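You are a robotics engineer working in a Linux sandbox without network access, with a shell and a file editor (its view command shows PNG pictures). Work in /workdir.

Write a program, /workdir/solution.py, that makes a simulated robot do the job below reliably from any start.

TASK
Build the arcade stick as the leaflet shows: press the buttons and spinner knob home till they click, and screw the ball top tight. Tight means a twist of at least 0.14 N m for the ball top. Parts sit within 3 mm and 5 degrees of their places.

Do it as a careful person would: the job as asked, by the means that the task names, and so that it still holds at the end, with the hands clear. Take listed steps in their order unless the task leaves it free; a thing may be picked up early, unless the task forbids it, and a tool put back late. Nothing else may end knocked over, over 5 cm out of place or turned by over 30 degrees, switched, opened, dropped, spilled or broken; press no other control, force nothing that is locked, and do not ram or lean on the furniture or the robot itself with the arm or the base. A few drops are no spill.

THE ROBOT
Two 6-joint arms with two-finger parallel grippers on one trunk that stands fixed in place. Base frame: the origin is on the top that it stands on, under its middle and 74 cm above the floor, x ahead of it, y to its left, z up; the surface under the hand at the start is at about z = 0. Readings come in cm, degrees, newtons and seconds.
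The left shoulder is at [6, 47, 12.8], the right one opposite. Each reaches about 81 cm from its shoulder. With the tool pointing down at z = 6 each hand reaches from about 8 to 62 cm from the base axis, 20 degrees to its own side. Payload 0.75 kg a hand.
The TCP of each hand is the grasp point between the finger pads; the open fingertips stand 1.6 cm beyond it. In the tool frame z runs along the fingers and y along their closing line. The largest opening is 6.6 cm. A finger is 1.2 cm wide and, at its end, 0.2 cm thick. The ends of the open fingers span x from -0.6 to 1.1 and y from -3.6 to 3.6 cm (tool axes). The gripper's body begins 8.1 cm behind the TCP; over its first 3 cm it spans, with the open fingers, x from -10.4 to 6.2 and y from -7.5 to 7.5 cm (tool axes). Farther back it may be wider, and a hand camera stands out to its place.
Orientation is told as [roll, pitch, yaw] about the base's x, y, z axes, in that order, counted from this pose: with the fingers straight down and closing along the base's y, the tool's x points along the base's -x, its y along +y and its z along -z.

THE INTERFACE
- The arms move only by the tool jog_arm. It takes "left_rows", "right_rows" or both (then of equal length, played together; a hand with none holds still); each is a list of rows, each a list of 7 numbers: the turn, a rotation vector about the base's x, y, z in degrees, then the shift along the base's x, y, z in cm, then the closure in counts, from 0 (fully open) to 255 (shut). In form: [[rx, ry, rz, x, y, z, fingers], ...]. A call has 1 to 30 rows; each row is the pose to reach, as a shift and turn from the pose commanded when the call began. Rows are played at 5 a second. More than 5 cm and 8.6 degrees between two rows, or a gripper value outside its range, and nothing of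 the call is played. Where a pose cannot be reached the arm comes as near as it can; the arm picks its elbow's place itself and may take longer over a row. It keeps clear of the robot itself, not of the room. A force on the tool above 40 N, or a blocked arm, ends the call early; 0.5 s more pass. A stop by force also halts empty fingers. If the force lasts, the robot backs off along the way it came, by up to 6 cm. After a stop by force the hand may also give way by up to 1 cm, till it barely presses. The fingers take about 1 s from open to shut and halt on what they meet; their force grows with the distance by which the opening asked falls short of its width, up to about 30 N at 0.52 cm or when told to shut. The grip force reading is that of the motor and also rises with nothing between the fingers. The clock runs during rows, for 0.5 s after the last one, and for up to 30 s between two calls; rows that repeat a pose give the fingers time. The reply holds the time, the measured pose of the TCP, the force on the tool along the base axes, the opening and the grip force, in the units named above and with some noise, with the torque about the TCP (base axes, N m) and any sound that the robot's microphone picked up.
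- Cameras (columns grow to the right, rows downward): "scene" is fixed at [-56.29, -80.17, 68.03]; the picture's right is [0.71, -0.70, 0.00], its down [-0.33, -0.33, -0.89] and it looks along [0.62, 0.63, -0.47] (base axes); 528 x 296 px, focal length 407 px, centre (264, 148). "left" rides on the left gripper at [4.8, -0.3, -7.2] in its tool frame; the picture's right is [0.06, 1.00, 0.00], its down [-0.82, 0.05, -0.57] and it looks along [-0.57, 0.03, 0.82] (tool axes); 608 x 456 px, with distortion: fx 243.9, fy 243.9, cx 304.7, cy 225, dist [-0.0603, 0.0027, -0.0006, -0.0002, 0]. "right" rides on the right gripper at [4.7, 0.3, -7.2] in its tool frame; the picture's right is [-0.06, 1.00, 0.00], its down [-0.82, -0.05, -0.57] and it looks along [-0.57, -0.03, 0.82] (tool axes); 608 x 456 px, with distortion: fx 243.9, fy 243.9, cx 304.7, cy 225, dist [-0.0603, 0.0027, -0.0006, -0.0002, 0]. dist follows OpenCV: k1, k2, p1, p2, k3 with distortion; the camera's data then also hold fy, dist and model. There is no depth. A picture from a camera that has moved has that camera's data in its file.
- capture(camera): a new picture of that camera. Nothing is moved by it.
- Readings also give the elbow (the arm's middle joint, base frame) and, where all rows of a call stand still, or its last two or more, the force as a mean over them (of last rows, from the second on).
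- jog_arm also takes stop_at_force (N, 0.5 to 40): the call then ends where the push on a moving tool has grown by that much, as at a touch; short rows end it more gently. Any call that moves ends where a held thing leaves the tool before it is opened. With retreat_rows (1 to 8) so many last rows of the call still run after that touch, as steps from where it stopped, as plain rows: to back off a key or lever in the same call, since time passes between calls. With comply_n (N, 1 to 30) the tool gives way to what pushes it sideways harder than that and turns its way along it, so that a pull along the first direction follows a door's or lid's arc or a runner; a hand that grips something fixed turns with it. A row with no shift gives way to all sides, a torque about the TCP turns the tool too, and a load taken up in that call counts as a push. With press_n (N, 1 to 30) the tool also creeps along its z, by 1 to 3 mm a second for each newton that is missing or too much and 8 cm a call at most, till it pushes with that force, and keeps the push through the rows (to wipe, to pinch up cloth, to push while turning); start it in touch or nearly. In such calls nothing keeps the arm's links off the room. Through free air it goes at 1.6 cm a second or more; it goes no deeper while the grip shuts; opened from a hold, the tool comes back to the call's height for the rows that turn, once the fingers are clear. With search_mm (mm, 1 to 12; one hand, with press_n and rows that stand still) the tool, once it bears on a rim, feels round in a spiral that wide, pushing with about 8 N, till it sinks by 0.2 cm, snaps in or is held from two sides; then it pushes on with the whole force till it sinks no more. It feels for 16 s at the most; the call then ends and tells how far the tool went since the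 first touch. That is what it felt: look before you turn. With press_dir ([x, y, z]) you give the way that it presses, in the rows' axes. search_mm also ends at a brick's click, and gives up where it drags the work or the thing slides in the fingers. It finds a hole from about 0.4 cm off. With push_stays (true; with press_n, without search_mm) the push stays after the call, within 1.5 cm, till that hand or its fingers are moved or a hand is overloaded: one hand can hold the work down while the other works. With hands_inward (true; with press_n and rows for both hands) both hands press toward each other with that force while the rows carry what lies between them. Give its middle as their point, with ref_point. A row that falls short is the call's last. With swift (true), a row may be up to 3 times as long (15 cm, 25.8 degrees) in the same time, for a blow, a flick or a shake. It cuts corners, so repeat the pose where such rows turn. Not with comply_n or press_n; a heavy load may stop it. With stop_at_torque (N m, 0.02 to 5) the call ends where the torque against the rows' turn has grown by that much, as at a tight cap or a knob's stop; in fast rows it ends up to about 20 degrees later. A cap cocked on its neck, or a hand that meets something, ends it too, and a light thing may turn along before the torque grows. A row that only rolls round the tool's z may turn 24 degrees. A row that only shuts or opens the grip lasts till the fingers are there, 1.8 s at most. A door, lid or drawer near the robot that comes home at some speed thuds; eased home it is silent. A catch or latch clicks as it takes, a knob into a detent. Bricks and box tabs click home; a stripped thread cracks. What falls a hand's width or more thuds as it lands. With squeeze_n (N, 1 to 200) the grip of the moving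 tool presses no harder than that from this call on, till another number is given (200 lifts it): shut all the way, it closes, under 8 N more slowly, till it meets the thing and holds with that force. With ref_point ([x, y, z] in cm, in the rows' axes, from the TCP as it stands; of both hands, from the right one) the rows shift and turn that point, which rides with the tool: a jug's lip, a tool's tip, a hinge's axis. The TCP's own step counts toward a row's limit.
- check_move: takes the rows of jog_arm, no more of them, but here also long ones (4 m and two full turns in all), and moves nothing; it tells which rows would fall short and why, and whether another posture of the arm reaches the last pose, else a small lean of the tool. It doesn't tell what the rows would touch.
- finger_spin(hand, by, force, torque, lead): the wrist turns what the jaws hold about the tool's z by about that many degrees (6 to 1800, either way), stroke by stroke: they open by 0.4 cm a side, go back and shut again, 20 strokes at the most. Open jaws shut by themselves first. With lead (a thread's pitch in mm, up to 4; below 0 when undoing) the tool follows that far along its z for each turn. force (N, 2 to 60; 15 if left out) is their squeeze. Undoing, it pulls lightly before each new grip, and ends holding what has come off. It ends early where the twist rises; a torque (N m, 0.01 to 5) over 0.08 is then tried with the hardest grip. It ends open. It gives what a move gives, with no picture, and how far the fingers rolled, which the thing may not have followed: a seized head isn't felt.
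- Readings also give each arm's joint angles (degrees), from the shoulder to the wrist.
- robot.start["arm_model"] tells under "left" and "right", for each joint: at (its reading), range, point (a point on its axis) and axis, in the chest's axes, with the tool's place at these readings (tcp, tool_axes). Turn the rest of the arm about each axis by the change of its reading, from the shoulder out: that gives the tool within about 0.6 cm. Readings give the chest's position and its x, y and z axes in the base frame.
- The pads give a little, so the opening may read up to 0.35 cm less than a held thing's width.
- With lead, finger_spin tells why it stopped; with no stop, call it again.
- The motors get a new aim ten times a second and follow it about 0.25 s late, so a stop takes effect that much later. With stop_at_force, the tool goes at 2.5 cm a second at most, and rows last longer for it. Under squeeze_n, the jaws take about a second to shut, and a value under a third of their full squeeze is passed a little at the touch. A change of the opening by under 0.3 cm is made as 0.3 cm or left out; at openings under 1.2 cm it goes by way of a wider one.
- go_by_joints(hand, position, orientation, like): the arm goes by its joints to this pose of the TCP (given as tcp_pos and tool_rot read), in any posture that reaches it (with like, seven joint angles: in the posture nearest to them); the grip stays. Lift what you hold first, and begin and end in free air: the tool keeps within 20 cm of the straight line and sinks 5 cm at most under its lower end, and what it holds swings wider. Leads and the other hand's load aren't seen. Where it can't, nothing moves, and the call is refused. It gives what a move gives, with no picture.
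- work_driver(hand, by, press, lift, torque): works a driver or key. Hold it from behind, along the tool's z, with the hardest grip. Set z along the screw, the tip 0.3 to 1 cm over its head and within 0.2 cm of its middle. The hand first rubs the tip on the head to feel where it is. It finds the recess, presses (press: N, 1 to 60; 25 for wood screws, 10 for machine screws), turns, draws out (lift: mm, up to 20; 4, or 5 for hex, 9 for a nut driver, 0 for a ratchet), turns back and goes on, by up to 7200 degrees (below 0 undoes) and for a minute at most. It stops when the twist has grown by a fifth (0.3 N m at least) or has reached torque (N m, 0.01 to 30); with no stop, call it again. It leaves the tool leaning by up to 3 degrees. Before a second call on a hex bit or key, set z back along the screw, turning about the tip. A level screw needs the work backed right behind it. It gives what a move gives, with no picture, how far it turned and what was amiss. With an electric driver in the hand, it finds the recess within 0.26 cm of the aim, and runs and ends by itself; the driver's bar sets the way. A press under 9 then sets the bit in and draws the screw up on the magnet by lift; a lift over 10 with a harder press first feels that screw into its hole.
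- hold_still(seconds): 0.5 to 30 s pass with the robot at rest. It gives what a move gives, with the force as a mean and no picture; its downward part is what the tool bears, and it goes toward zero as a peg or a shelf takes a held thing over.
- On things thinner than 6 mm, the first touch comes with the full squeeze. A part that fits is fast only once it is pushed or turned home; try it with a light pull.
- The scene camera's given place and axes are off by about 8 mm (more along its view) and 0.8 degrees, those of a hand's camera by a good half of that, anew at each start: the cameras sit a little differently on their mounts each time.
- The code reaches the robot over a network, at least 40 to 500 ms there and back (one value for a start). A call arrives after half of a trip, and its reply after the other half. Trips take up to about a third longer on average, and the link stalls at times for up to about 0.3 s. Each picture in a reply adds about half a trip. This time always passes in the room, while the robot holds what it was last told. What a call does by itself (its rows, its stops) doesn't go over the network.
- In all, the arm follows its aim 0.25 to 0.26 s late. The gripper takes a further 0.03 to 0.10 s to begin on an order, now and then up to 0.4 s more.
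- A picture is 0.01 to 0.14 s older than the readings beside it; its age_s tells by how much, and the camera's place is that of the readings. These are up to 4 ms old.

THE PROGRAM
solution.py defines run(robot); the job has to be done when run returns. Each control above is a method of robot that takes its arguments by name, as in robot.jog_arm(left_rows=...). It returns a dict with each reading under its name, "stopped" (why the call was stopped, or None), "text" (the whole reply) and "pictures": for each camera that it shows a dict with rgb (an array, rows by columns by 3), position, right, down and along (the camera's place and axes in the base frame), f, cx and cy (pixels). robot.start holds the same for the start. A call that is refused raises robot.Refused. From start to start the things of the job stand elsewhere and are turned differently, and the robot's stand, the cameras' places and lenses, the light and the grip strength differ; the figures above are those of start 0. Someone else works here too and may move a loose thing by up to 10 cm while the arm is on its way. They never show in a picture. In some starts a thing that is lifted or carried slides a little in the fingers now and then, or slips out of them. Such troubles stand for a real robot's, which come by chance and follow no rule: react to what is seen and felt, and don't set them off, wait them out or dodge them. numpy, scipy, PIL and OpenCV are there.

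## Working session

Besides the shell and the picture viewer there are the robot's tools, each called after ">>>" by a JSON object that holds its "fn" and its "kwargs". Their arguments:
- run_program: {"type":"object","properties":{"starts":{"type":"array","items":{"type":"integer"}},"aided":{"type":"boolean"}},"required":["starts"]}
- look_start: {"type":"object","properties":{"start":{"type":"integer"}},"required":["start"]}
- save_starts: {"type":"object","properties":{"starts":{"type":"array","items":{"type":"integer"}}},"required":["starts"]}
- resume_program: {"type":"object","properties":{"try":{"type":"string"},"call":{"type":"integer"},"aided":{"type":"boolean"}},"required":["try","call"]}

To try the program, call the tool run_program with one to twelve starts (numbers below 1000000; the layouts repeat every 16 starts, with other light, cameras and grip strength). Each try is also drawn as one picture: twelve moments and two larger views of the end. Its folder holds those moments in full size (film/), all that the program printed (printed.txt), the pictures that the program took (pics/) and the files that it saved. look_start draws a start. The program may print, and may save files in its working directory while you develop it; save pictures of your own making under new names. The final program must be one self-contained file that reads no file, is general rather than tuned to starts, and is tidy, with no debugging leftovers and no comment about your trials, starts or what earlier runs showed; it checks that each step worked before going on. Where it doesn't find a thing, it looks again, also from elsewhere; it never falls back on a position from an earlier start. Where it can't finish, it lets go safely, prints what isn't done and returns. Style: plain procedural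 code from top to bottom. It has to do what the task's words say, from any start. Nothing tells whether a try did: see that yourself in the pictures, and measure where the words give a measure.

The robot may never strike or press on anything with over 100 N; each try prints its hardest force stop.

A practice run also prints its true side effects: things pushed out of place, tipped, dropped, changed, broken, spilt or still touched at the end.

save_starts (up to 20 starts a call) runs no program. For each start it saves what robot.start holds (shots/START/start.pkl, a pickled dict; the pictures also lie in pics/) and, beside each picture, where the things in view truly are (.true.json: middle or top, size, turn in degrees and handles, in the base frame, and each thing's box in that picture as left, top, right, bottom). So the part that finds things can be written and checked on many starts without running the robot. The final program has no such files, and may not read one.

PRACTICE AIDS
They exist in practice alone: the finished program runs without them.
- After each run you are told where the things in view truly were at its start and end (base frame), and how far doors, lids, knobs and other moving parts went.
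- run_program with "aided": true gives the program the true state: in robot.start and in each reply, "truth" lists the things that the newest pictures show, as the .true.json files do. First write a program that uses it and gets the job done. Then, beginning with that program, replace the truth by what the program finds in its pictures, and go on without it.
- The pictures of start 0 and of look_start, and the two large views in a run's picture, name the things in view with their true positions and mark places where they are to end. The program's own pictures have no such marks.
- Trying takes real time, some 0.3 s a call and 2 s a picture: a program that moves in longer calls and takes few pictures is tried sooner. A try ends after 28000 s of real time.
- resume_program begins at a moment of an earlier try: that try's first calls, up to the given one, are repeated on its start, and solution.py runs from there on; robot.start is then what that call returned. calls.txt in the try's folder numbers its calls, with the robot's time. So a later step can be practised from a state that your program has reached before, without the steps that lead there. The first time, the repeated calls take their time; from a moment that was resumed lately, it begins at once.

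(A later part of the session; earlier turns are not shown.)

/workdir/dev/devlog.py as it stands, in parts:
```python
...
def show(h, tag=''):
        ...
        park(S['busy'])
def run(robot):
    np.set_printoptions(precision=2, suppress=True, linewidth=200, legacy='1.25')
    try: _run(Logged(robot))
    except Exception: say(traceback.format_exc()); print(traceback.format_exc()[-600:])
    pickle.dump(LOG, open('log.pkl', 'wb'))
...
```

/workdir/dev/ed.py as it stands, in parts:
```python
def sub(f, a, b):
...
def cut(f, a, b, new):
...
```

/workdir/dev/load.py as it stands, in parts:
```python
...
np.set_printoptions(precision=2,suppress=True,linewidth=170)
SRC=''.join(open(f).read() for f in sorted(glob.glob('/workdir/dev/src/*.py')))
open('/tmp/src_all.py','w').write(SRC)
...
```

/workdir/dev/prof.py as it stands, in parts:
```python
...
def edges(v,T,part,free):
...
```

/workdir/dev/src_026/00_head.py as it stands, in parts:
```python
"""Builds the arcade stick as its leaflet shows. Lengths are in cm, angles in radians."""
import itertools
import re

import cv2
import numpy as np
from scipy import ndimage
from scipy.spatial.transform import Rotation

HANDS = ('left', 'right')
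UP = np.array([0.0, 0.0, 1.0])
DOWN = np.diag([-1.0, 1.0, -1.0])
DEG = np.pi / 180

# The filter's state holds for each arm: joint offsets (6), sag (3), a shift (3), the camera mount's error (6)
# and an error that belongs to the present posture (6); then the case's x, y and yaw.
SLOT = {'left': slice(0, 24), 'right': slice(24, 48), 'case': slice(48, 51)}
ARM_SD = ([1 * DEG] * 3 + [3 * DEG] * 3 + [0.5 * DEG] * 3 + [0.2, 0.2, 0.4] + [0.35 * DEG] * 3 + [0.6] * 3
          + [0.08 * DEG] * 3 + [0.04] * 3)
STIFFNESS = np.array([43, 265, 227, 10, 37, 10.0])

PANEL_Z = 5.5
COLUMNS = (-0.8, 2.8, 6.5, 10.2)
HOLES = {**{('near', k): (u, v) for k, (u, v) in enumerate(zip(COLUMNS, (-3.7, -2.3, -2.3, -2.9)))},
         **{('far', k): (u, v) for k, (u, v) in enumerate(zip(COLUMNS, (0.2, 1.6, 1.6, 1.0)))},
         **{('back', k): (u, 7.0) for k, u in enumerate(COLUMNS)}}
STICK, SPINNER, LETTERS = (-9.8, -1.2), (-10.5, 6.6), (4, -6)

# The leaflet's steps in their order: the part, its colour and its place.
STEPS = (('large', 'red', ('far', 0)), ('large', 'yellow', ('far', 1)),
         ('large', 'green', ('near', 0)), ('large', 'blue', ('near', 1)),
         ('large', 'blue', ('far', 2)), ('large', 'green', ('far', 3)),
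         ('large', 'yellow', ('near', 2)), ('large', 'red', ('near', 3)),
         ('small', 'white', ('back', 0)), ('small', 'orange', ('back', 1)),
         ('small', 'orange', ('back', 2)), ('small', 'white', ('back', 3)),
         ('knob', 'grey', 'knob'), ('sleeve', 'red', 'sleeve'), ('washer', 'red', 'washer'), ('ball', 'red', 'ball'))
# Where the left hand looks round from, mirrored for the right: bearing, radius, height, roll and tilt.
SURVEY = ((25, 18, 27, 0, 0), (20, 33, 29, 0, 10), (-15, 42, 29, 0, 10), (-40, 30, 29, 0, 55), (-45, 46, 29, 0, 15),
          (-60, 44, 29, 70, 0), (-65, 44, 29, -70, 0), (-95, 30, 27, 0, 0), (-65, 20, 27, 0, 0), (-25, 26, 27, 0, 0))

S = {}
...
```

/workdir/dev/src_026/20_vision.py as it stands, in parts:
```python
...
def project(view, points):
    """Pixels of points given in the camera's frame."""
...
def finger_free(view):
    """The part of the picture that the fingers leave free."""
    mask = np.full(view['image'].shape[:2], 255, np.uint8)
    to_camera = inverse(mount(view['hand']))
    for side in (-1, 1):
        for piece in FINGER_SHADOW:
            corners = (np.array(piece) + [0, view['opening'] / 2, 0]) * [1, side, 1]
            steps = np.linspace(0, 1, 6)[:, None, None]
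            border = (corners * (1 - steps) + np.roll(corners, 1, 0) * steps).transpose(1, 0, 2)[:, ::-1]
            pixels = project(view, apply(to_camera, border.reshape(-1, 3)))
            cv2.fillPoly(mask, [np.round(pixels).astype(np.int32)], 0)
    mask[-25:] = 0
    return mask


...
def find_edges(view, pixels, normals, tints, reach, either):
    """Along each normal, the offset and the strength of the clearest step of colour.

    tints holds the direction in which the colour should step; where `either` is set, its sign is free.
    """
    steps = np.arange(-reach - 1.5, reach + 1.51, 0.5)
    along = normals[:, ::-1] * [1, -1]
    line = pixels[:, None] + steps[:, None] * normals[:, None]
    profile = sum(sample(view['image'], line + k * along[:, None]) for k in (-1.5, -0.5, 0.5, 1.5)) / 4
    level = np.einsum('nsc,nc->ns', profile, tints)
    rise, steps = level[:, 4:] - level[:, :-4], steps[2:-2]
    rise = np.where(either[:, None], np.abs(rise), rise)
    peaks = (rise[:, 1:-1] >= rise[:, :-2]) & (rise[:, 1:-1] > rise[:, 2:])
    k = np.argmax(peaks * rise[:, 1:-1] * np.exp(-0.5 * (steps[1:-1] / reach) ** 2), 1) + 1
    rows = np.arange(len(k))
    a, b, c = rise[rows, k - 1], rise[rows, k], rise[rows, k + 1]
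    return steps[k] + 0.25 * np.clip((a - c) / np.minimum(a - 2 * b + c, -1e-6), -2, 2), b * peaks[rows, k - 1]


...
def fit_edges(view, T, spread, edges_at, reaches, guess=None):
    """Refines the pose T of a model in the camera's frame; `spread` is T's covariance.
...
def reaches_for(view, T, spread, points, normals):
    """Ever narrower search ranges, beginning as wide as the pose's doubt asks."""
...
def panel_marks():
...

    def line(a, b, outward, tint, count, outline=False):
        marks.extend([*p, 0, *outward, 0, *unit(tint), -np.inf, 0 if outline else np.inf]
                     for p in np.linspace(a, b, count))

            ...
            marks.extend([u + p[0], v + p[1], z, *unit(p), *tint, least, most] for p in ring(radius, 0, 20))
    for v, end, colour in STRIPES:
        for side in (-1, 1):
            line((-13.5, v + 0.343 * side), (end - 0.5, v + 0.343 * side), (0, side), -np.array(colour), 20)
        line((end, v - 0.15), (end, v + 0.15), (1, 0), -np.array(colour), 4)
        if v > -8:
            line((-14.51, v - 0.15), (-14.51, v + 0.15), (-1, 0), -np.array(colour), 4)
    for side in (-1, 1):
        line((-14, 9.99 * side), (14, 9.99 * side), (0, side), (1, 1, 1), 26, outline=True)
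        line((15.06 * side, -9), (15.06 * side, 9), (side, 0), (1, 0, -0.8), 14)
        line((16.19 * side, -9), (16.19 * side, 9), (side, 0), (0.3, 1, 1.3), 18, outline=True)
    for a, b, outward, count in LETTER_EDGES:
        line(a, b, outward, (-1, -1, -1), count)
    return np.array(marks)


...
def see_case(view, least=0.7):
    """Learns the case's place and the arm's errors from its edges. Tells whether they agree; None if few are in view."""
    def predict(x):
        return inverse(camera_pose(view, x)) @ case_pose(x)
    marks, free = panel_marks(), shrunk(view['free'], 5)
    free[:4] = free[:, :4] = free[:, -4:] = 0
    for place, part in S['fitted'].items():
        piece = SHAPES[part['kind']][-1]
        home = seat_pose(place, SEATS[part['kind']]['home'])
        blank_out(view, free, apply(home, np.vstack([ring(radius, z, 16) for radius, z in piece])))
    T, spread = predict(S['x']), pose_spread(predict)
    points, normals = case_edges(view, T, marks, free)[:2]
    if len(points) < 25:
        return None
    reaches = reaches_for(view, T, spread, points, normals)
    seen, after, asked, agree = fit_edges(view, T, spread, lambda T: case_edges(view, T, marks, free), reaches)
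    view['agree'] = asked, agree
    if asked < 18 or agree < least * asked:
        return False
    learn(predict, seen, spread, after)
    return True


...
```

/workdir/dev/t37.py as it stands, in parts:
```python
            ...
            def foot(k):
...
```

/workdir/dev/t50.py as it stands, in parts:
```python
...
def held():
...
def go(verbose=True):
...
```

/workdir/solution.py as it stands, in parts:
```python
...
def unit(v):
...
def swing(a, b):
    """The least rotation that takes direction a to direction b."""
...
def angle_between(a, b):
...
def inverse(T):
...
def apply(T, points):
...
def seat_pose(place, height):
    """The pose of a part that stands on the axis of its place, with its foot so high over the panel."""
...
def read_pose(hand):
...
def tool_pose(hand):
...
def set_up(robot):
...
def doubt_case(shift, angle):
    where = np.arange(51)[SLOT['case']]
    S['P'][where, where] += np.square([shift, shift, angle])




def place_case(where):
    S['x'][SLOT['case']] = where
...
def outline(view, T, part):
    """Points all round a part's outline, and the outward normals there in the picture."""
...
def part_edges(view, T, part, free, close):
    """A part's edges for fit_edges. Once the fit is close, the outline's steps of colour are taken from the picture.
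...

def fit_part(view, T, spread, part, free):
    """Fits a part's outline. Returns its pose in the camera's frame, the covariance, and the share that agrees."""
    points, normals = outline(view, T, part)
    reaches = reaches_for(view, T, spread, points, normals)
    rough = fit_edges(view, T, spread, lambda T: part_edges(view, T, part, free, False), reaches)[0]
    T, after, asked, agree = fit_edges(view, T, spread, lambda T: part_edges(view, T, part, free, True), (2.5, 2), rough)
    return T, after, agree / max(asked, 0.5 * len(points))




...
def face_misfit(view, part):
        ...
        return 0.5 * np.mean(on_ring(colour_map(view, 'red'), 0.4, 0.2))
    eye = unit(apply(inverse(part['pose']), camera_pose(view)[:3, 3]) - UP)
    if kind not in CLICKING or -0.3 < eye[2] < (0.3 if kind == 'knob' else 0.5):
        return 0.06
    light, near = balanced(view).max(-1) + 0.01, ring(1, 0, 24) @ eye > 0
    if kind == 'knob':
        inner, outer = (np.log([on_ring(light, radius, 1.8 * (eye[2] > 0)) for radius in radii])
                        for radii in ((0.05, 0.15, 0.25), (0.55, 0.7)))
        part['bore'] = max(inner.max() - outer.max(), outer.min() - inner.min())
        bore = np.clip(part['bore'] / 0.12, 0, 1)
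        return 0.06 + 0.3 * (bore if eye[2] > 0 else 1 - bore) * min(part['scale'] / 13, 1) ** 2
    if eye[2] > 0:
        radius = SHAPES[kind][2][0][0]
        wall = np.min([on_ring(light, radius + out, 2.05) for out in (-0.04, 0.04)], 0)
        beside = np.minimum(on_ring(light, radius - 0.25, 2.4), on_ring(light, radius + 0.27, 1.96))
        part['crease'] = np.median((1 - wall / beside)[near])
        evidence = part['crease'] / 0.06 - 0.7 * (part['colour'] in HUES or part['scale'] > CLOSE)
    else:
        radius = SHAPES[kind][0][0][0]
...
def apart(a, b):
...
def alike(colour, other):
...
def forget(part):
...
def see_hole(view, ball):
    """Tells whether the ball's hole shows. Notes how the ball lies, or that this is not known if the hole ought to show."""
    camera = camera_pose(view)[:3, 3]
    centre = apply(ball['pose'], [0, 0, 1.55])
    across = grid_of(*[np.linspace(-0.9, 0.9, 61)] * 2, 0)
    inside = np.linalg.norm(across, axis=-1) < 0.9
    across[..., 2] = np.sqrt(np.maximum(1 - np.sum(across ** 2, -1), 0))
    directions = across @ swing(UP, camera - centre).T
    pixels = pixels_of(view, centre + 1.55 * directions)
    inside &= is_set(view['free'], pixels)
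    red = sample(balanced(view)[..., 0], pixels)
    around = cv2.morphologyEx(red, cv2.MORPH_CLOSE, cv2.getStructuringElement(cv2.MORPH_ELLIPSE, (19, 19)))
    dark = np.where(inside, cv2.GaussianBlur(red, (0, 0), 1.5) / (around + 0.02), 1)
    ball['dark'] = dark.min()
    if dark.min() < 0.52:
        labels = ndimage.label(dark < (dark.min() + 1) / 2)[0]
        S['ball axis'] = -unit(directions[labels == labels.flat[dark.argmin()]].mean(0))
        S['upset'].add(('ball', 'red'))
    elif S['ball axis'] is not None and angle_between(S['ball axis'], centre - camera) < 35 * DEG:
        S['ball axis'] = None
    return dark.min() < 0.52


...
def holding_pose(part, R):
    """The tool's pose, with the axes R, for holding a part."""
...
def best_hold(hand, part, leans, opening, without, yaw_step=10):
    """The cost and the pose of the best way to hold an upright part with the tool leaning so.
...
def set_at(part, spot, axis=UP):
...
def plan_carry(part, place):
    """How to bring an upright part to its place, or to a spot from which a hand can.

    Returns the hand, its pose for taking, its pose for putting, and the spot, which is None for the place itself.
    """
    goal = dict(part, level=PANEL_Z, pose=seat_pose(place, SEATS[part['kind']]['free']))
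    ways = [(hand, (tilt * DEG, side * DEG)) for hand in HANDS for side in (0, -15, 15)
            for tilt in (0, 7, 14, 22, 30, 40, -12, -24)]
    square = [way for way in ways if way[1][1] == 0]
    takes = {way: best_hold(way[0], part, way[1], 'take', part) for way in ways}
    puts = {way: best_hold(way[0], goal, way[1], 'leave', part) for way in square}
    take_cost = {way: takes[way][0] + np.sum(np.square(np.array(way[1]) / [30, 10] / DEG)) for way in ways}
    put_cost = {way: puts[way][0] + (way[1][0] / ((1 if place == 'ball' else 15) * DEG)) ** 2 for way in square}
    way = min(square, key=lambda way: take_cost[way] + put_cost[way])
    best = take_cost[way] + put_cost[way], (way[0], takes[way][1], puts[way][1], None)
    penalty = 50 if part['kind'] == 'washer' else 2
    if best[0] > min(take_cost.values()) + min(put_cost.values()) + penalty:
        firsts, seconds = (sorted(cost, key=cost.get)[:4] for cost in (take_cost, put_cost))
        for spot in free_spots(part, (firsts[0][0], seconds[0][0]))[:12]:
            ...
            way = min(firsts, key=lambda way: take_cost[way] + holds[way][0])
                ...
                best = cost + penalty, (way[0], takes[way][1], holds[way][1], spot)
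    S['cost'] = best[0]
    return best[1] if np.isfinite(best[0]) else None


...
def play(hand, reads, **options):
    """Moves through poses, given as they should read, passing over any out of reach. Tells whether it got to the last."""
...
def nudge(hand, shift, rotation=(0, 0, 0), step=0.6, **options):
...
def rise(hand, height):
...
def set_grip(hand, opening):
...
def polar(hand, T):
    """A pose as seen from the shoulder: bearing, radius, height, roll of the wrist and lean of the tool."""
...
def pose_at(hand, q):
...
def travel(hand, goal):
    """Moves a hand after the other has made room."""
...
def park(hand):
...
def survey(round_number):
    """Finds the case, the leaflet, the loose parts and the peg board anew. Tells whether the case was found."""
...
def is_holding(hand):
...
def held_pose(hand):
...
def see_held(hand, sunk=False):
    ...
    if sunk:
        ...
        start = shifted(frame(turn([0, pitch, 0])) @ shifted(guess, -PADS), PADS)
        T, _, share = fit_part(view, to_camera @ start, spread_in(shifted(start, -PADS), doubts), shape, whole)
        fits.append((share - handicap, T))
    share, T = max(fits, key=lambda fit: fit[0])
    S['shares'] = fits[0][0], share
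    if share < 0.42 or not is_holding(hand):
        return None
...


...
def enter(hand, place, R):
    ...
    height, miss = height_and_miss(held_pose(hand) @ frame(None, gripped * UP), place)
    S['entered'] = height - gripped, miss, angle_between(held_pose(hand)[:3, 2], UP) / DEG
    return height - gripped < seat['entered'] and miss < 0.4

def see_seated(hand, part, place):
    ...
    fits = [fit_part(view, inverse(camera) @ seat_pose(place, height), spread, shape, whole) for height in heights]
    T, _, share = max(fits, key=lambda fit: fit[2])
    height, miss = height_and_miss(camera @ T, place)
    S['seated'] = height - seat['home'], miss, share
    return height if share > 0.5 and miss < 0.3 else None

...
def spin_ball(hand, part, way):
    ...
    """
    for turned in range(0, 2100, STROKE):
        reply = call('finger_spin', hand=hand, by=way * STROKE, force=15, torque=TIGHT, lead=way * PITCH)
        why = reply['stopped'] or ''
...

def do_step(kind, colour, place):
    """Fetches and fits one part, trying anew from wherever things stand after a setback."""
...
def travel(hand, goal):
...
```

```bash
cd /workdir/dev; cp -r src src_028; awk 'length>120{print FILENAME":"FNR": "length}' src/*.py | wc -l; awk 'length>120{print FILENAME":"FNR": "$0}' src/*.py; python -m pyflakes --version 2>&1 | head -1; python -m pycodestyle --version 2>&1 | head -1
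```

```text
17
src/20_vision.py:233:     """Learns the case's place and the arm's errors from its edges. Tells whether they agree; None if few are in view."""
src/22_outline.py:74:     T, after, asked, agree = fit_edges(view, T, spread, lambda T: part_edges(view, T, part, free, True), (2.5, 2), rough)
src/26_detect.py:97:     A washer has a hole and the knob a bore in its underside; a button has a crease round its plunger and an edge round its foot.
src/26_detect.py:124:     return 0.2 * np.clip(1 - evidence, 0, 1.5 if part['colour'] == 'white' else 1) * np.clip(part['scale'] / 13, 0.7 * (part['colour'] == 'white'), 1) ** 2
src/26_detect.py:190:     if np.mean((values.min(1) > 0.7 * values.max(1) - 0.03) & (values.max(1) > (0.07 if part['level'] else 0.25))) < 0.9:
src/26_detect.py:257:     """Tells whether the ball's hole shows. Notes how the ball lies, or that this is not known if the hole ought to show."""
src/28_plan.py:51:     return [part for part in S['parts'] if part is not without and part['votes'] > (0 if part['colour'] in HUES else 0.3)]
src/28_plan.py:66:     slope = np.arcsin(reach[:, 2] / span) - np.arccos(np.clip((fore ** 2 + span ** 2 - upper ** 2) / (2 * fore * span), -1, 1))
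src/28_plan.py:161:             holds = {way: best_hold(way[0], set_at(part, spot), way[1], 'take', part, 20) for way in set(firsts + seconds)}
src/30_motion.py:15:     """Moves through poses, given as they should read, passing over any out of reach. Tells whether it got to the last."""
src/40_look.py:12:             travel(hand, pose_at(hand, [side * (azimuth + aside) * DEG, radius, height, side * roll * DEG, 0, -tilt * DEG]))
src/50_work.py:7:     return part is not None and S['grip'][hand] > 250 and S['reply'][hand + '_opening'] > 0.5 * GRIPS[part['kind']]['width']
src/50_work.py:47:     """Shows the held ball to the other hand's camera till its hole is seen. Tells whether that may be where it was thought."""
src/50_work.py:58:         T, _, share = fit_part(view, inverse(camera) @ pose, np.diag(np.square([0.001] * 3 + [0.7] * 3)), ball, view['free'])
src/50_work.py:83:     found = min((other for other in S['parts'] if alike(other['colour'], part['colour']) and other['time'] == view['time']),
src/50_work.py:87:         S['parts'] = [other for other in S['parts'] if apart(other, part) > 1 or not alike(other['colour'], part['colour'])]
src/50_work.py:263:         goal = holding_pose(dict(part, pose=seat_pose('ball', SEATS['ball']['free'])), swing(now[:3, 2], -UP) @ now[:3, :3])
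python3.13: No module named pyflakes
python3.13: No module named pycodestyle
```

```bash
cd /workdir/dev; cat > /tmp/tidy.py <<'E'
import sys; sys.path.insert(0,'/workdir/dev')
from ed import *
open('/workdir/dev/src/00_head.py','w').write('''"""Builds the arcade stick as its leaflet shows.

The hands' cameras survey the table and find the case and the loose parts. Every later picture of the case
corrects a model of the arms' errors. The parts are then fetched and fitted one by one in the leaflet's order,
and each is checked before the next. Lengths are in cm and angles in radians; a pose is a 4 x 4 matrix.
"""
import itertools
import re

import cv2
import numpy as np
from scipy import ndimage
from scipy.spatial.transform import Rotation

HANDS = ('left', 'right')
UP = np.array([0.0, 0.0, 1.0])
DOWN = np.diag([-1.0, 1.0, -1.0])
DEG = np.pi / 180

# All that the program has learnt so far; set_up fills it.
S = {}

# ---------------------------------------------------------------- the robot

# The filter's state holds for each arm: joint offsets (6), sag (3), a shift (3), the camera mount's error (6)
# and an error that belongs to the present posture (6); then the case's x, y and yaw.
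SLOT = {'left': slice(0, 24), 'right': slice(24, 48), 'case': slice(48, 51)}
ARM_SD = ([1 * DEG] * 3 + [3 * DEG] * 3 + [0.5 * DEG] * 3 + [0.2, 0.2, 0.4] + [0.35 * DEG] * 3 + [0.6] * 3
          + [0.08 * DEG] * 3 + [0.04] * 3)
STIFFNESS = np.array([43, 265, 227, 10, 37, 10.0])
# In the tool's axes: the middle of the pads; a finger's edges (two ends, outward direction, number of points);
# and the corners of what a finger hides from the camera.
PADS = np.array([0.25, 0, 1])
FINGER_EDGES = (((1.31, 1.13, -0.57), (0.92, 0.25, 1.43), (1, 1, 0), 14),
                ((0.64, 0.0, 1.59), (0.15, 0.0, 1.6), (0, -1, 1), 6),
                ((-0.18, 0.02, 1.37), (-1.63, 0.42, -2.54), (-1, -1, 0), 14))
FINGER_SHADOW = ((-0.1, 0, 1.6), (0.9, 0, 1.6), (0.9, 0.2, 1.6), (1.65, 1.9, -2.3), (2.2, 1.6, -3.4), (2.3, 5.5, -3.6),
                 (0, 9, -6.5), (-3.4, 0.7, -7))
# Where the left hand looks round from, mirrored for the right: bearing, radius, height, roll and tilt.
SURVEY = ((25, 18, 27, 0, 0), (20, 33, 29, 0, 10), (-15, 42, 29, 0, 10), (-40, 30, 29, 0, 55), (-45, 46, 29, 0, 15),
          (-60, 44, 29, 70, 0), (-65, 44, 29, -70, 0), (-95, 30, 27, 0, 0), (-65, 20, 27, 0, 0), (-25, 26, 27, 0, 0))
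# From so many pixels to the cm on, a picture shows a part's details.
CLOSE = 12

# ---------------------------------------------------------------- the case and the leaflet

# Places on the panel are measured from its middle, to the player's right and away from the player.
PANEL_Z = 5.5
COLUMNS = (-0.8, 2.8, 6.5, 10.2)
HOLES = {**{('near', k): (u, v) for k, (u, v) in enumerate(zip(COLUMNS, (-3.7, -2.3, -2.3, -2.9)))},
         **{('far', k): (u, v) for k, (u, v) in enumerate(zip(COLUMNS, (0.2, 1.6, 1.6, 1.0)))},
         **{('back', k): (u, 7.0) for k, u in enumerate(COLUMNS)}}
STICK, SPINNER, LETTERS = (-9.8, -1.2), (-10.5, 6.6), (4, -6)
# The panel's print: each stripe's line, right end and tint, and some edges of the lettering.
STRIPES = ((-6.755, 3.52, (1, 0, 0.4)), (-7.775, 2.05, (1, 0.7, -0.2)), (-8.778, 0.61, (-0.3, 1, 0.8)))
LETTER_EDGES = (((5.52, -8.6), (5.52, -6.9), (-1, 0), 6), ((13.32, -8.6), (13.32, -6.9), (1, 0), 6),
                ((5.7, -6.715), (6.1, -6.715), (0, 1), 3), ((6.95, -8.87), (7.4, -8.87), (0, -1), 3))

LEAFLET_LEAN = 60 * DEG
# The leaflet's print in rough: a shade and the corners of its patch, to the right of the middle and up the page.
LEAFLET_PRINT = ((0.2, (-16, 4.2, -14, 9.1, -4.2, 6.5, -6.2, 1.7)), (0.2, (4.7, 1.7, 15.5, 1.7, 15.5, 8.3, 4.7, 8.3)),
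                 (0.2, (-19.7, 21.3, -17.8, 25, -10.6, 23, -12, 19.3)), (0.6, (-19.5, 28, 0.4, 28, 0.4, 30, -19.5, 30)),
                 (0.55, (-10, 18.8, 19.6, 18.8, 19.6, 24.5, -10, 24.5)), (0.7, (-18, 10.5, 20, 10.5, 20, 15, -18, 15)))
# The leaflet's steps in their order: the part, its colour and its place.
STEPS = (('large', 'red', ('far', 0)), ('large', 'yellow', ('far', 1)),
         ('large', 'green', ('near', 0)), ('large', 'blue', ('near', 1)),
         ('large', 'blue', ('far', 2)), ('large', 'green', ('far', 3)),
         ('large', 'yellow', ('near', 2)), ('large', 'red', ('near', 3)),
         ('small', 'white', ('back', 0)), ('small', 'orange', ('back', 1)),
         ('small', 'orange', ('back', 2)), ('small', 'white', ('back', 3)),
         ('knob', 'grey', 'knob'), ('sleeve', 'red', 'sleeve'), ('washer', 'red', 'washer'), ('ball', 'red', 'ball'))

''')
open('/workdir/dev/src/01_parts.py','w').write('''# ---------------------------------------------------------------- the parts

# Each part is a body of revolution: convex pieces, each a list of (radius, height over the part's foot).
SHAPES = {
    'large': (((1.42, 0), (1.46, 0.1), (1.45, 1.6)), ((1.665, 1.62), (1.665, 1.72), (1.55, 1.96)),
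              ((1.25, 2.0), (1.25, 2.25), (1.06, 2.38), (0.5, 2.5))),
    'small': (((1.12, 0), (1.17, 0.1), (1.15, 1.6)), ((1.365, 1.62), (1.365, 1.75), (1.25, 1.96)),
              ((0.96, 2.0), (0.96, 2.25), (0.78, 2.39), (0.4, 2.5))),
    'knob': (((1.54, 0), (1.62, 0.1), (1.62, 1.62), (1.49, 1.8)),),
    'sleeve': (((0.64, 0), (0.64, 2.55)),),
    'washer': (((1.88, 0), (1.87, 0.19)),),
    'ball': (tuple((1.75 * np.sin(a), 1.55 - 1.75 * np.cos(a)) for a in np.linspace(0.483, 3.05, 19)),)}
CLICKING = ('large', 'small', 'knob')
# The height at which the washer lies on its peg.
PEG_Z = 2.0

COLOURS = {'red': (1, 0.2, 0.18), 'orange': (1, 0.5, 0.1), 'yellow': (1, 0.8, 0.12), 'green': (0.2, 1, 0.35),
           'blue': (0.2, 0.42, 1), 'white': (1, 1, 1), 'grey': (1, 1, 1)}
# Each colour's hue and the width of its band, in degrees.
HUES = {'red': (0, 7.5), 'orange': (22, 6), 'yellow': (45, 5), 'green': (131, 14), 'blue': (218, 12)}
# The rings that show on the parts without a colour, seen from below and from above.
FACE_RIMS = {'small': (((1.14, 0.05),), ((1.33, 1.82), (0.97, 2.1))), 'knob': (((1.57, 0.03),), ((1.5, 1.79),) * 2)}
# A ring on a part's top whose near half shows from close by: radius, height, and whether it is lighter outside.
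CREASES = {'large': (1.305, 1.96, 1), 'small': (1.01, 1.96, 1), 'knob': (1.59, 1.66, -1)}
# The lean from which a part counts as fallen, and the leans in degrees at which it then comes to rest.
FALLEN = 14 * DEG
FALLS = {'large': (83, 148, 180), 'small': (83, 143, 180), 'knob': (90, 180), 'sleeve': (90,)}

# How a part is held: the height on its axis that the pads take, how far beyond the TCP that lies,
# and the opening to take it, to let it go and as it reads while it is held.
GRIPS = {'large': dict(height=1.75, depth=1.15, take=4.8, leave=3.9, width=3.15),
         'small': dict(height=1.75, depth=1.15, take=4.2, leave=3.3, width=2.55),
         'knob': dict(height=1.1, depth=1.1, take=4.8, leave=3.9, width=3.08),
         'sleeve': dict(height=1.7, depth=1.1, take=3.0, leave=2.2, width=1.22),
         'washer': dict(height=0.1, depth=1.0, take=5.4, leave=4.6, width=3.65),
         'ball': dict(height=1.55, depth=0.75, take=5.0, leave=4.4, width=3.3)}
# Heights of a part's foot over the panel: where it meets its seat, where it has entered,
# where the fingers let it go and where it is home.
SEATS = {'large': dict(mouth=0, entered=-0.4, free=-1.15, home=-1.62),
         'small': dict(mouth=0, entered=-0.4, free=-1.15, home=-1.62),
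         'knob': dict(mouth=1.5, entered=1.05, free=0.9, home=0.4),
         'sleeve': dict(mouth=3.6, entered=3.1, free=0.7, home=0.1),
         'washer': dict(mouth=2.65, entered=2.25, free=0.7, home=0.1),
         'ball': dict(mouth=3.6, entered=3.35, free=3.0, home=2.75)}
# Screwing the ball top: the twist in N m, the thread's pitch in mm and one stroke in degrees.
TIGHT, PITCH, STROKE = 0.25, 1.0, 120


''')
sub('10','''shift, angle])




def''','''shift, angle])


def''')
sub('20','''        for piece in FINGER_SHADOW:
            corners = (np.array(piece) + [0, view['opening'] / 2, 0]) * [1, side, 1]
            steps = np.linspace(0, 1, 6)[:, None, None]
            border = (corners * (1 - steps) + np.roll(corners, 1, 0) * steps).transpose(1, 0, 2)[:, ::-1]
            pixels = project(view, apply(to_camera, border.reshape(-1, 3)))
            cv2.fillPoly(mask, [np.round(pixels).astype(np.int32)], 0)
''','''        corners = (np.array(FINGER_SHADOW) + [0, view['opening'] / 2, 0]) * [1, side, 1]
        border = np.linspace(np.roll(corners, 1, 0), corners, 6, axis=1)
        pixels = project(view, apply(to_camera, border.reshape(-1, 3)))
        cv2.fillPoly(mask, [np.round(pixels).astype(np.int32)], 0)
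''')
sub('20','''Learns the case's place and the arm's errors from its edges. Tells whether they agree; None if few are in view.''','''Learns the case's place and the arm's errors from its edges. Tells whether they agree; None if few show.''')
sub('20',"    view['agree'] = asked, agree\n","")
sub('20','''    def line(a, b, outward, tint, count, outline=False):
        marks.extend([*p, 0, *outward, 0, *unit(tint), -np.inf, 0 if outline else np.inf]''','''    def edge(a, b, outward, tint, count, far_side=False):
        marks.extend([*p, 0, *outward, 0, *unit(tint), -np.inf, 0 if far_side else np.inf]''')
s=open('/workdir/dev/src/20_vision.py').read()
s=s.replace("    line((","    edge((").replace("    line(a, b, outward, (-1","    edge(a, b, outward, (-1").replace("outline=True","far_side=True")
s=s.replace("    line = pixels[:, None] + steps","    probes = pixels[:, None] + steps").replace("line + k * along","probes + k * along")
open('/workdir/dev/src/20_vision.py','w').write(s)
cut('22',"def fit_part(",None,'''def fit_part(view, T, spread, part, free):
    """Fits a part's outline. Returns its pose in the camera's frame and the share of the outline that agrees."""
    points, normals = outline(view, T, part)
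    reaches = reaches_for(view, T, spread, points, normals)
    rough = fit_edges(view, T, spread, lambda T: part_edges(view, T, part, free, False), reaches)[0]
    T, _, asked, agree = fit_edges(view, T, spread, lambda T: part_edges(view, T, part, free, True), (2.5, 2), rough)
    return T, agree / max(asked, 0.5 * len(points))
''')
sub('26',"T, _, share = fit_part(","T, share = fit_part(")
sub('26','''    A washer has a hole and the knob a bore in its underside; a button has a crease round its plunger and an edge round its foot.
''','''    The washer has a hole and the knob a bore in its underside.
    A button has a crease round its plunger and an edge round its foot.
''')
sub('26','''        part['bore'] = max(inner.max() - outer.max(), outer.min() - inner.min())
        bore = np.clip(part['bore'] / 0.12, 0, 1)
''','''        bore = np.clip(max(inner.max() - outer.max(), outer.min() - inner.min()) / 0.12, 0, 1)
''')
sub('26','''    return 0.2 * np.clip(1 - evidence, 0, 1.5 if part['colour'] == 'white' else 1) * np.clip(part['scale'] / 13, 0.7 * (part['colour'] == 'white'), 1) ** 2
''','''    most, blur = (1.5, 0.7) if part['colour'] == 'white' else (1, 0)
    return 0.2 * np.clip(1 - evidence, 0, most) * np.clip(part['scale'] / 13, blur, 1) ** 2
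''')
sub('26','''    if np.mean((values.min(1) > 0.7 * values.max(1) - 0.03) & (values.max(1) > (0.07 if part['level'] else 0.25))) < 0.9:
''','''    pale = (values.min(1) > 0.7 * values.max(1) - 0.03) & (values.max(1) > (0.07 if part['level'] else 0.25))
    if pale.mean() < 0.9:
''')
sub('26','''Tells whether the ball's hole shows. Notes how the ball lies, or that this is not known if the hole ought to show.''','''Tells whether the ball's hole shows. Notes the ball's axis, or None if the hole ought to show and does not.''')
sub('26',"    ball['dark'] = dark.min()\n","")
sub('28','''    return [part for part in S['parts'] if part is not without and part['votes'] > (0 if part['colour'] in HUES else 0.3)]''','''    return [part for part in S['parts'] if part is not without and part['votes'] > 0.3 * (part['colour'] not in HUES)]''')
sub('28','''    slope = np.arcsin(reach[:, 2] / span) - np.arccos(np.clip((fore ** 2 + span ** 2 - upper ** 2) / (2 * fore * span), -1, 1))
''','''    bend = np.arccos(np.clip((fore ** 2 + span ** 2 - upper ** 2) / (2 * fore * span), -1, 1))
    slope = np.arcsin(reach[:, 2] / span) - bend
''')
sub('28','''            holds = {way: best_hold(way[0], set_at(part, spot), way[1], 'take', part, 20) for way in set(firsts + seconds)}
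''','''            halfway = set_at(part, spot)
            holds = {way: best_hold(way[0], halfway, way[1], 'take', part, 20) for way in set(firsts + seconds)}
''')
sub('28',"    S['cost'] = best[0]\n    return best[1] if","    return best[1] if")
sub('28',"    S['cost'] = best[0]\n","")
sub('30','''Moves through poses, given as they should read, passing over any out of reach. Tells whether it got to the last.''','''Moves through poses, given as they should read, skipping any out of reach. Tells whether it got to the last.''')
sub('40','''            travel(hand, pose_at(hand, [side * (azimuth + aside) * DEG, radius, height, side * roll * DEG, 0, -tilt * DEG]))
''','''            stand = [side * (azimuth + aside) * DEG, radius, height, side * roll * DEG, 0, -tilt * DEG]
            travel(hand, pose_at(hand, stand))
''')
sub('50','''    return part is not None and S['grip'][hand] > 250 and S['reply'][hand + '_opening'] > 0.5 * GRIPS[part['kind']]['width']
''','''    if part is None or S['grip'][hand] <= 250:
        return False
    return S['reply'][hand + '_opening'] > 0.5 * GRIPS[part['kind']]['width']
''')
sub('50',"        T, _, share = fit_part(view, to_camera","        T, share = fit_part(view, to_camera")
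sub('50',"    S['shares'] = fits[0][0], share\n","")
sub('50','''Shows the held ball to the other hand's camera till its hole is seen. Tells whether that may be where it was thought.''','''Shows the held ball to the other hand's camera till its hole is seen. Tells whether it lies as was thought.''')
sub('50','''        T, _, share = fit_part(view, inverse(camera) @ pose, np.diag(np.square([0.001] * 3 + [0.7] * 3)), ball, view['free'])
''','''        spread = np.diag(np.square([0.001] * 3 + [0.7] * 3))
        T, share = fit_part(view, inverse(camera) @ pose, spread, ball, view['free'])
''')
sub('50','''    found = min((other for other in S['parts'] if alike(other['colour'], part['colour']) and other['time'] == view['time']),
                key=lambda other: apart(other, part), default=None)
''','''    similar = [other for other in S['parts'] if alike(other['colour'], part['colour'])]
    found = min((other for other in similar if other['time'] == view['time']),
                key=lambda other: apart(other, part), default=None)
''')
sub('50','''        S['parts'] = [other for other in S['parts'] if apart(other, part) > 1 or not alike(other['colour'], part['colour'])]
''','''        for other in similar:
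            if apart(other, part) <= 1:
                forget(other)
''')
sub('50',"    S['entered'] = height - gripped, miss, angle_between(held_pose(hand)[:3, 2], UP) / DEG\n","")
sub('50',"    T, _, share = max(fits, key=lambda fit: fit[2])","    T, share = max(fits, key=lambda fit: fit[1])")
sub('50',"    S['seated'] = height - seat['home'], miss, share\n","")
sub('50','''        goal = holding_pose(dict(part, pose=seat_pose('ball', SEATS['ball']['free'])), swing(now[:3, 2], -UP) @ now[:3, :3])
''','''        goal = holding_pose(seated, swing(now[:3, 2], -UP) @ now[:3, :3])
''')
sub('50','''    for turned in range(0, 2100, STROKE):
''','''    seated = dict(part, pose=seat_pose('ball', SEATS['ball']['free']))
    for turned in range(0, 2100, STROKE):
''')
sub('50','''def do_step(kind, colour, place):''','''# ---------------------------------------------------------------- the job

def do_step(kind, colour, place):''')
cut('50','def run(robot):',None,'''def give_up(hand):
    """Lowers what the hand still holds till it touches something, and lets it go."""
    nudge(hand, (2 - tool_pose(hand)[2, 3]) * UP, stop_at_force=12)
    set_grip(hand, 6.6)
    S['held'][hand] = None
    rise(hand, 6)


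def run(robot):
    set_up(robot)
    for hand in HANDS:
        azimuth, radius, height, *turns = polar(hand, read_pose(hand))
        play(hand, line(read_pose(hand), pose_at(hand, [azimuth, min(radius, 40), max(height, 27), *turns]), 3))
    steps = list(STEPS)
    if survey(0) or survey(1) or survey(2):
        while steps and do_step(*steps[0]):
            steps.pop(0)
    if is_holding(S['busy']):
        give_up(S['busy'])
    park(S['busy'])
    for kind, colour, place in steps:
        print('Not done:', colour, kind, 'at', place)
''')
import glob
for f in sorted(glob.glob('/workdir/dev/src/*.py'))[2:]:
    s=open(f).read().strip('\n')+'\n'
    open(f,'w').write(s+('' if '50_' in f else '\n\n'))
E
python /tmp/tidy.py; awk 'length>120{print FILENAME":"FNR": "$0}' src/*.py
cat > inject.py <<'E'
import sys,glob
s=''.join(open(f).read() for f in sorted(glob.glob('/workdir/dev/src/*.py')))
def before(a,line):
    global s
    assert s.count(a)==1,(a,s.count(a)); s=s.replace(a,'    '+line+'\n'+a)
before("    if asked < 18 or agree","view['agree'] = asked, agree")
before("    if dark.min() < 0.52:","ball['dark'] = dark.min()")
before("    return best[1] if np.isfinite","S['cost'] = best[0]")
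before("    return best[1]\n","S['cost'] = best[0]")
before("    if share < 0.42 or not","S['shares'] = fits[0][0], share")
before("    return height - gripped < seat","S['entered'] = height - gripped, miss, angle_between(held_pose(hand)[:3, 2], UP) / DEG")
before("    return height if share > 0.5","S['seated'] = height - seat['home'], miss, share")
print(s)
E
cat > mk.sh <<'E'
#!/bin/bash
cd /workdir/dev; (python inject.py; cat "$@" devlog.py </dev/null) > ../solution.py; python -m py_compile ../solution.py
E
cat > final.sh <<'E'
#!/bin/bash
cd /workdir/dev; cat src/*.py > ../solution.py; python -m py_compile ../solution.py; rm -rf ../__pycache__
E
chmod +x final.sh; cat load.py | head -20; ./mk.sh; grep -n 'fit_part' t24.py t34.py t50.py t52.py | head
```

```text
import glob,types,sys
sys.path.insert(0,'/workdir/dev')
from util import *
np.set_printoptions(precision=2,suppress=True,linewidth=170)
SRC=''.join(open(f).read() for f in sorted(glob.glob('/workdir/dev/src/*.py')))
open('/tmp/src_all.py','w').write(SRC)
exec(compile(SRC,'/tmp/src_all.py','exec'),globals())
def fake(start): set_up(types.SimpleNamespace(start=start))
def load_start(run):
    L=pickle.load(open(f'/workdir/runs/{run}/log.pkl','rb')); s=dict(L[0][1],pictures=L[0][2]); return s
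```

```bash
cd /workdir/dev; export OMP_NUM_THREADS=1; timeout 560 python t24.py 2>&1 | tail -3
```

```text
6 5_40 662 washer 0 noseed -> grey knob [43.1 36.6  0.9] L0 up1.00 m0.56 s10 False
7 5_44 50 large 0 -> yellow large [ 24.9 -33.5   1.6] L0 up0.08 m0.40 s15 False
602 good 8 bad 2 noseed {'larger': [0.79, 0.82, 0.88], 'largey': [0.71, 0.84, 0.93], 'largeg': [0.65, 0.76, 0.87], 'largeb': [0.6, 0.75, 0.9], 'smallw': [0.7, 0.84, 0.96], 'smallo': [0.76, 0.84, 0.9], 'knobg': [0.62, 0.66, 0.83], 'washerr': [0.92, 0.99, 1.0], 'ballr': [0.8, 0.85, 0.9], 'sleever': [0.67, 0.8, 0.85]}
```

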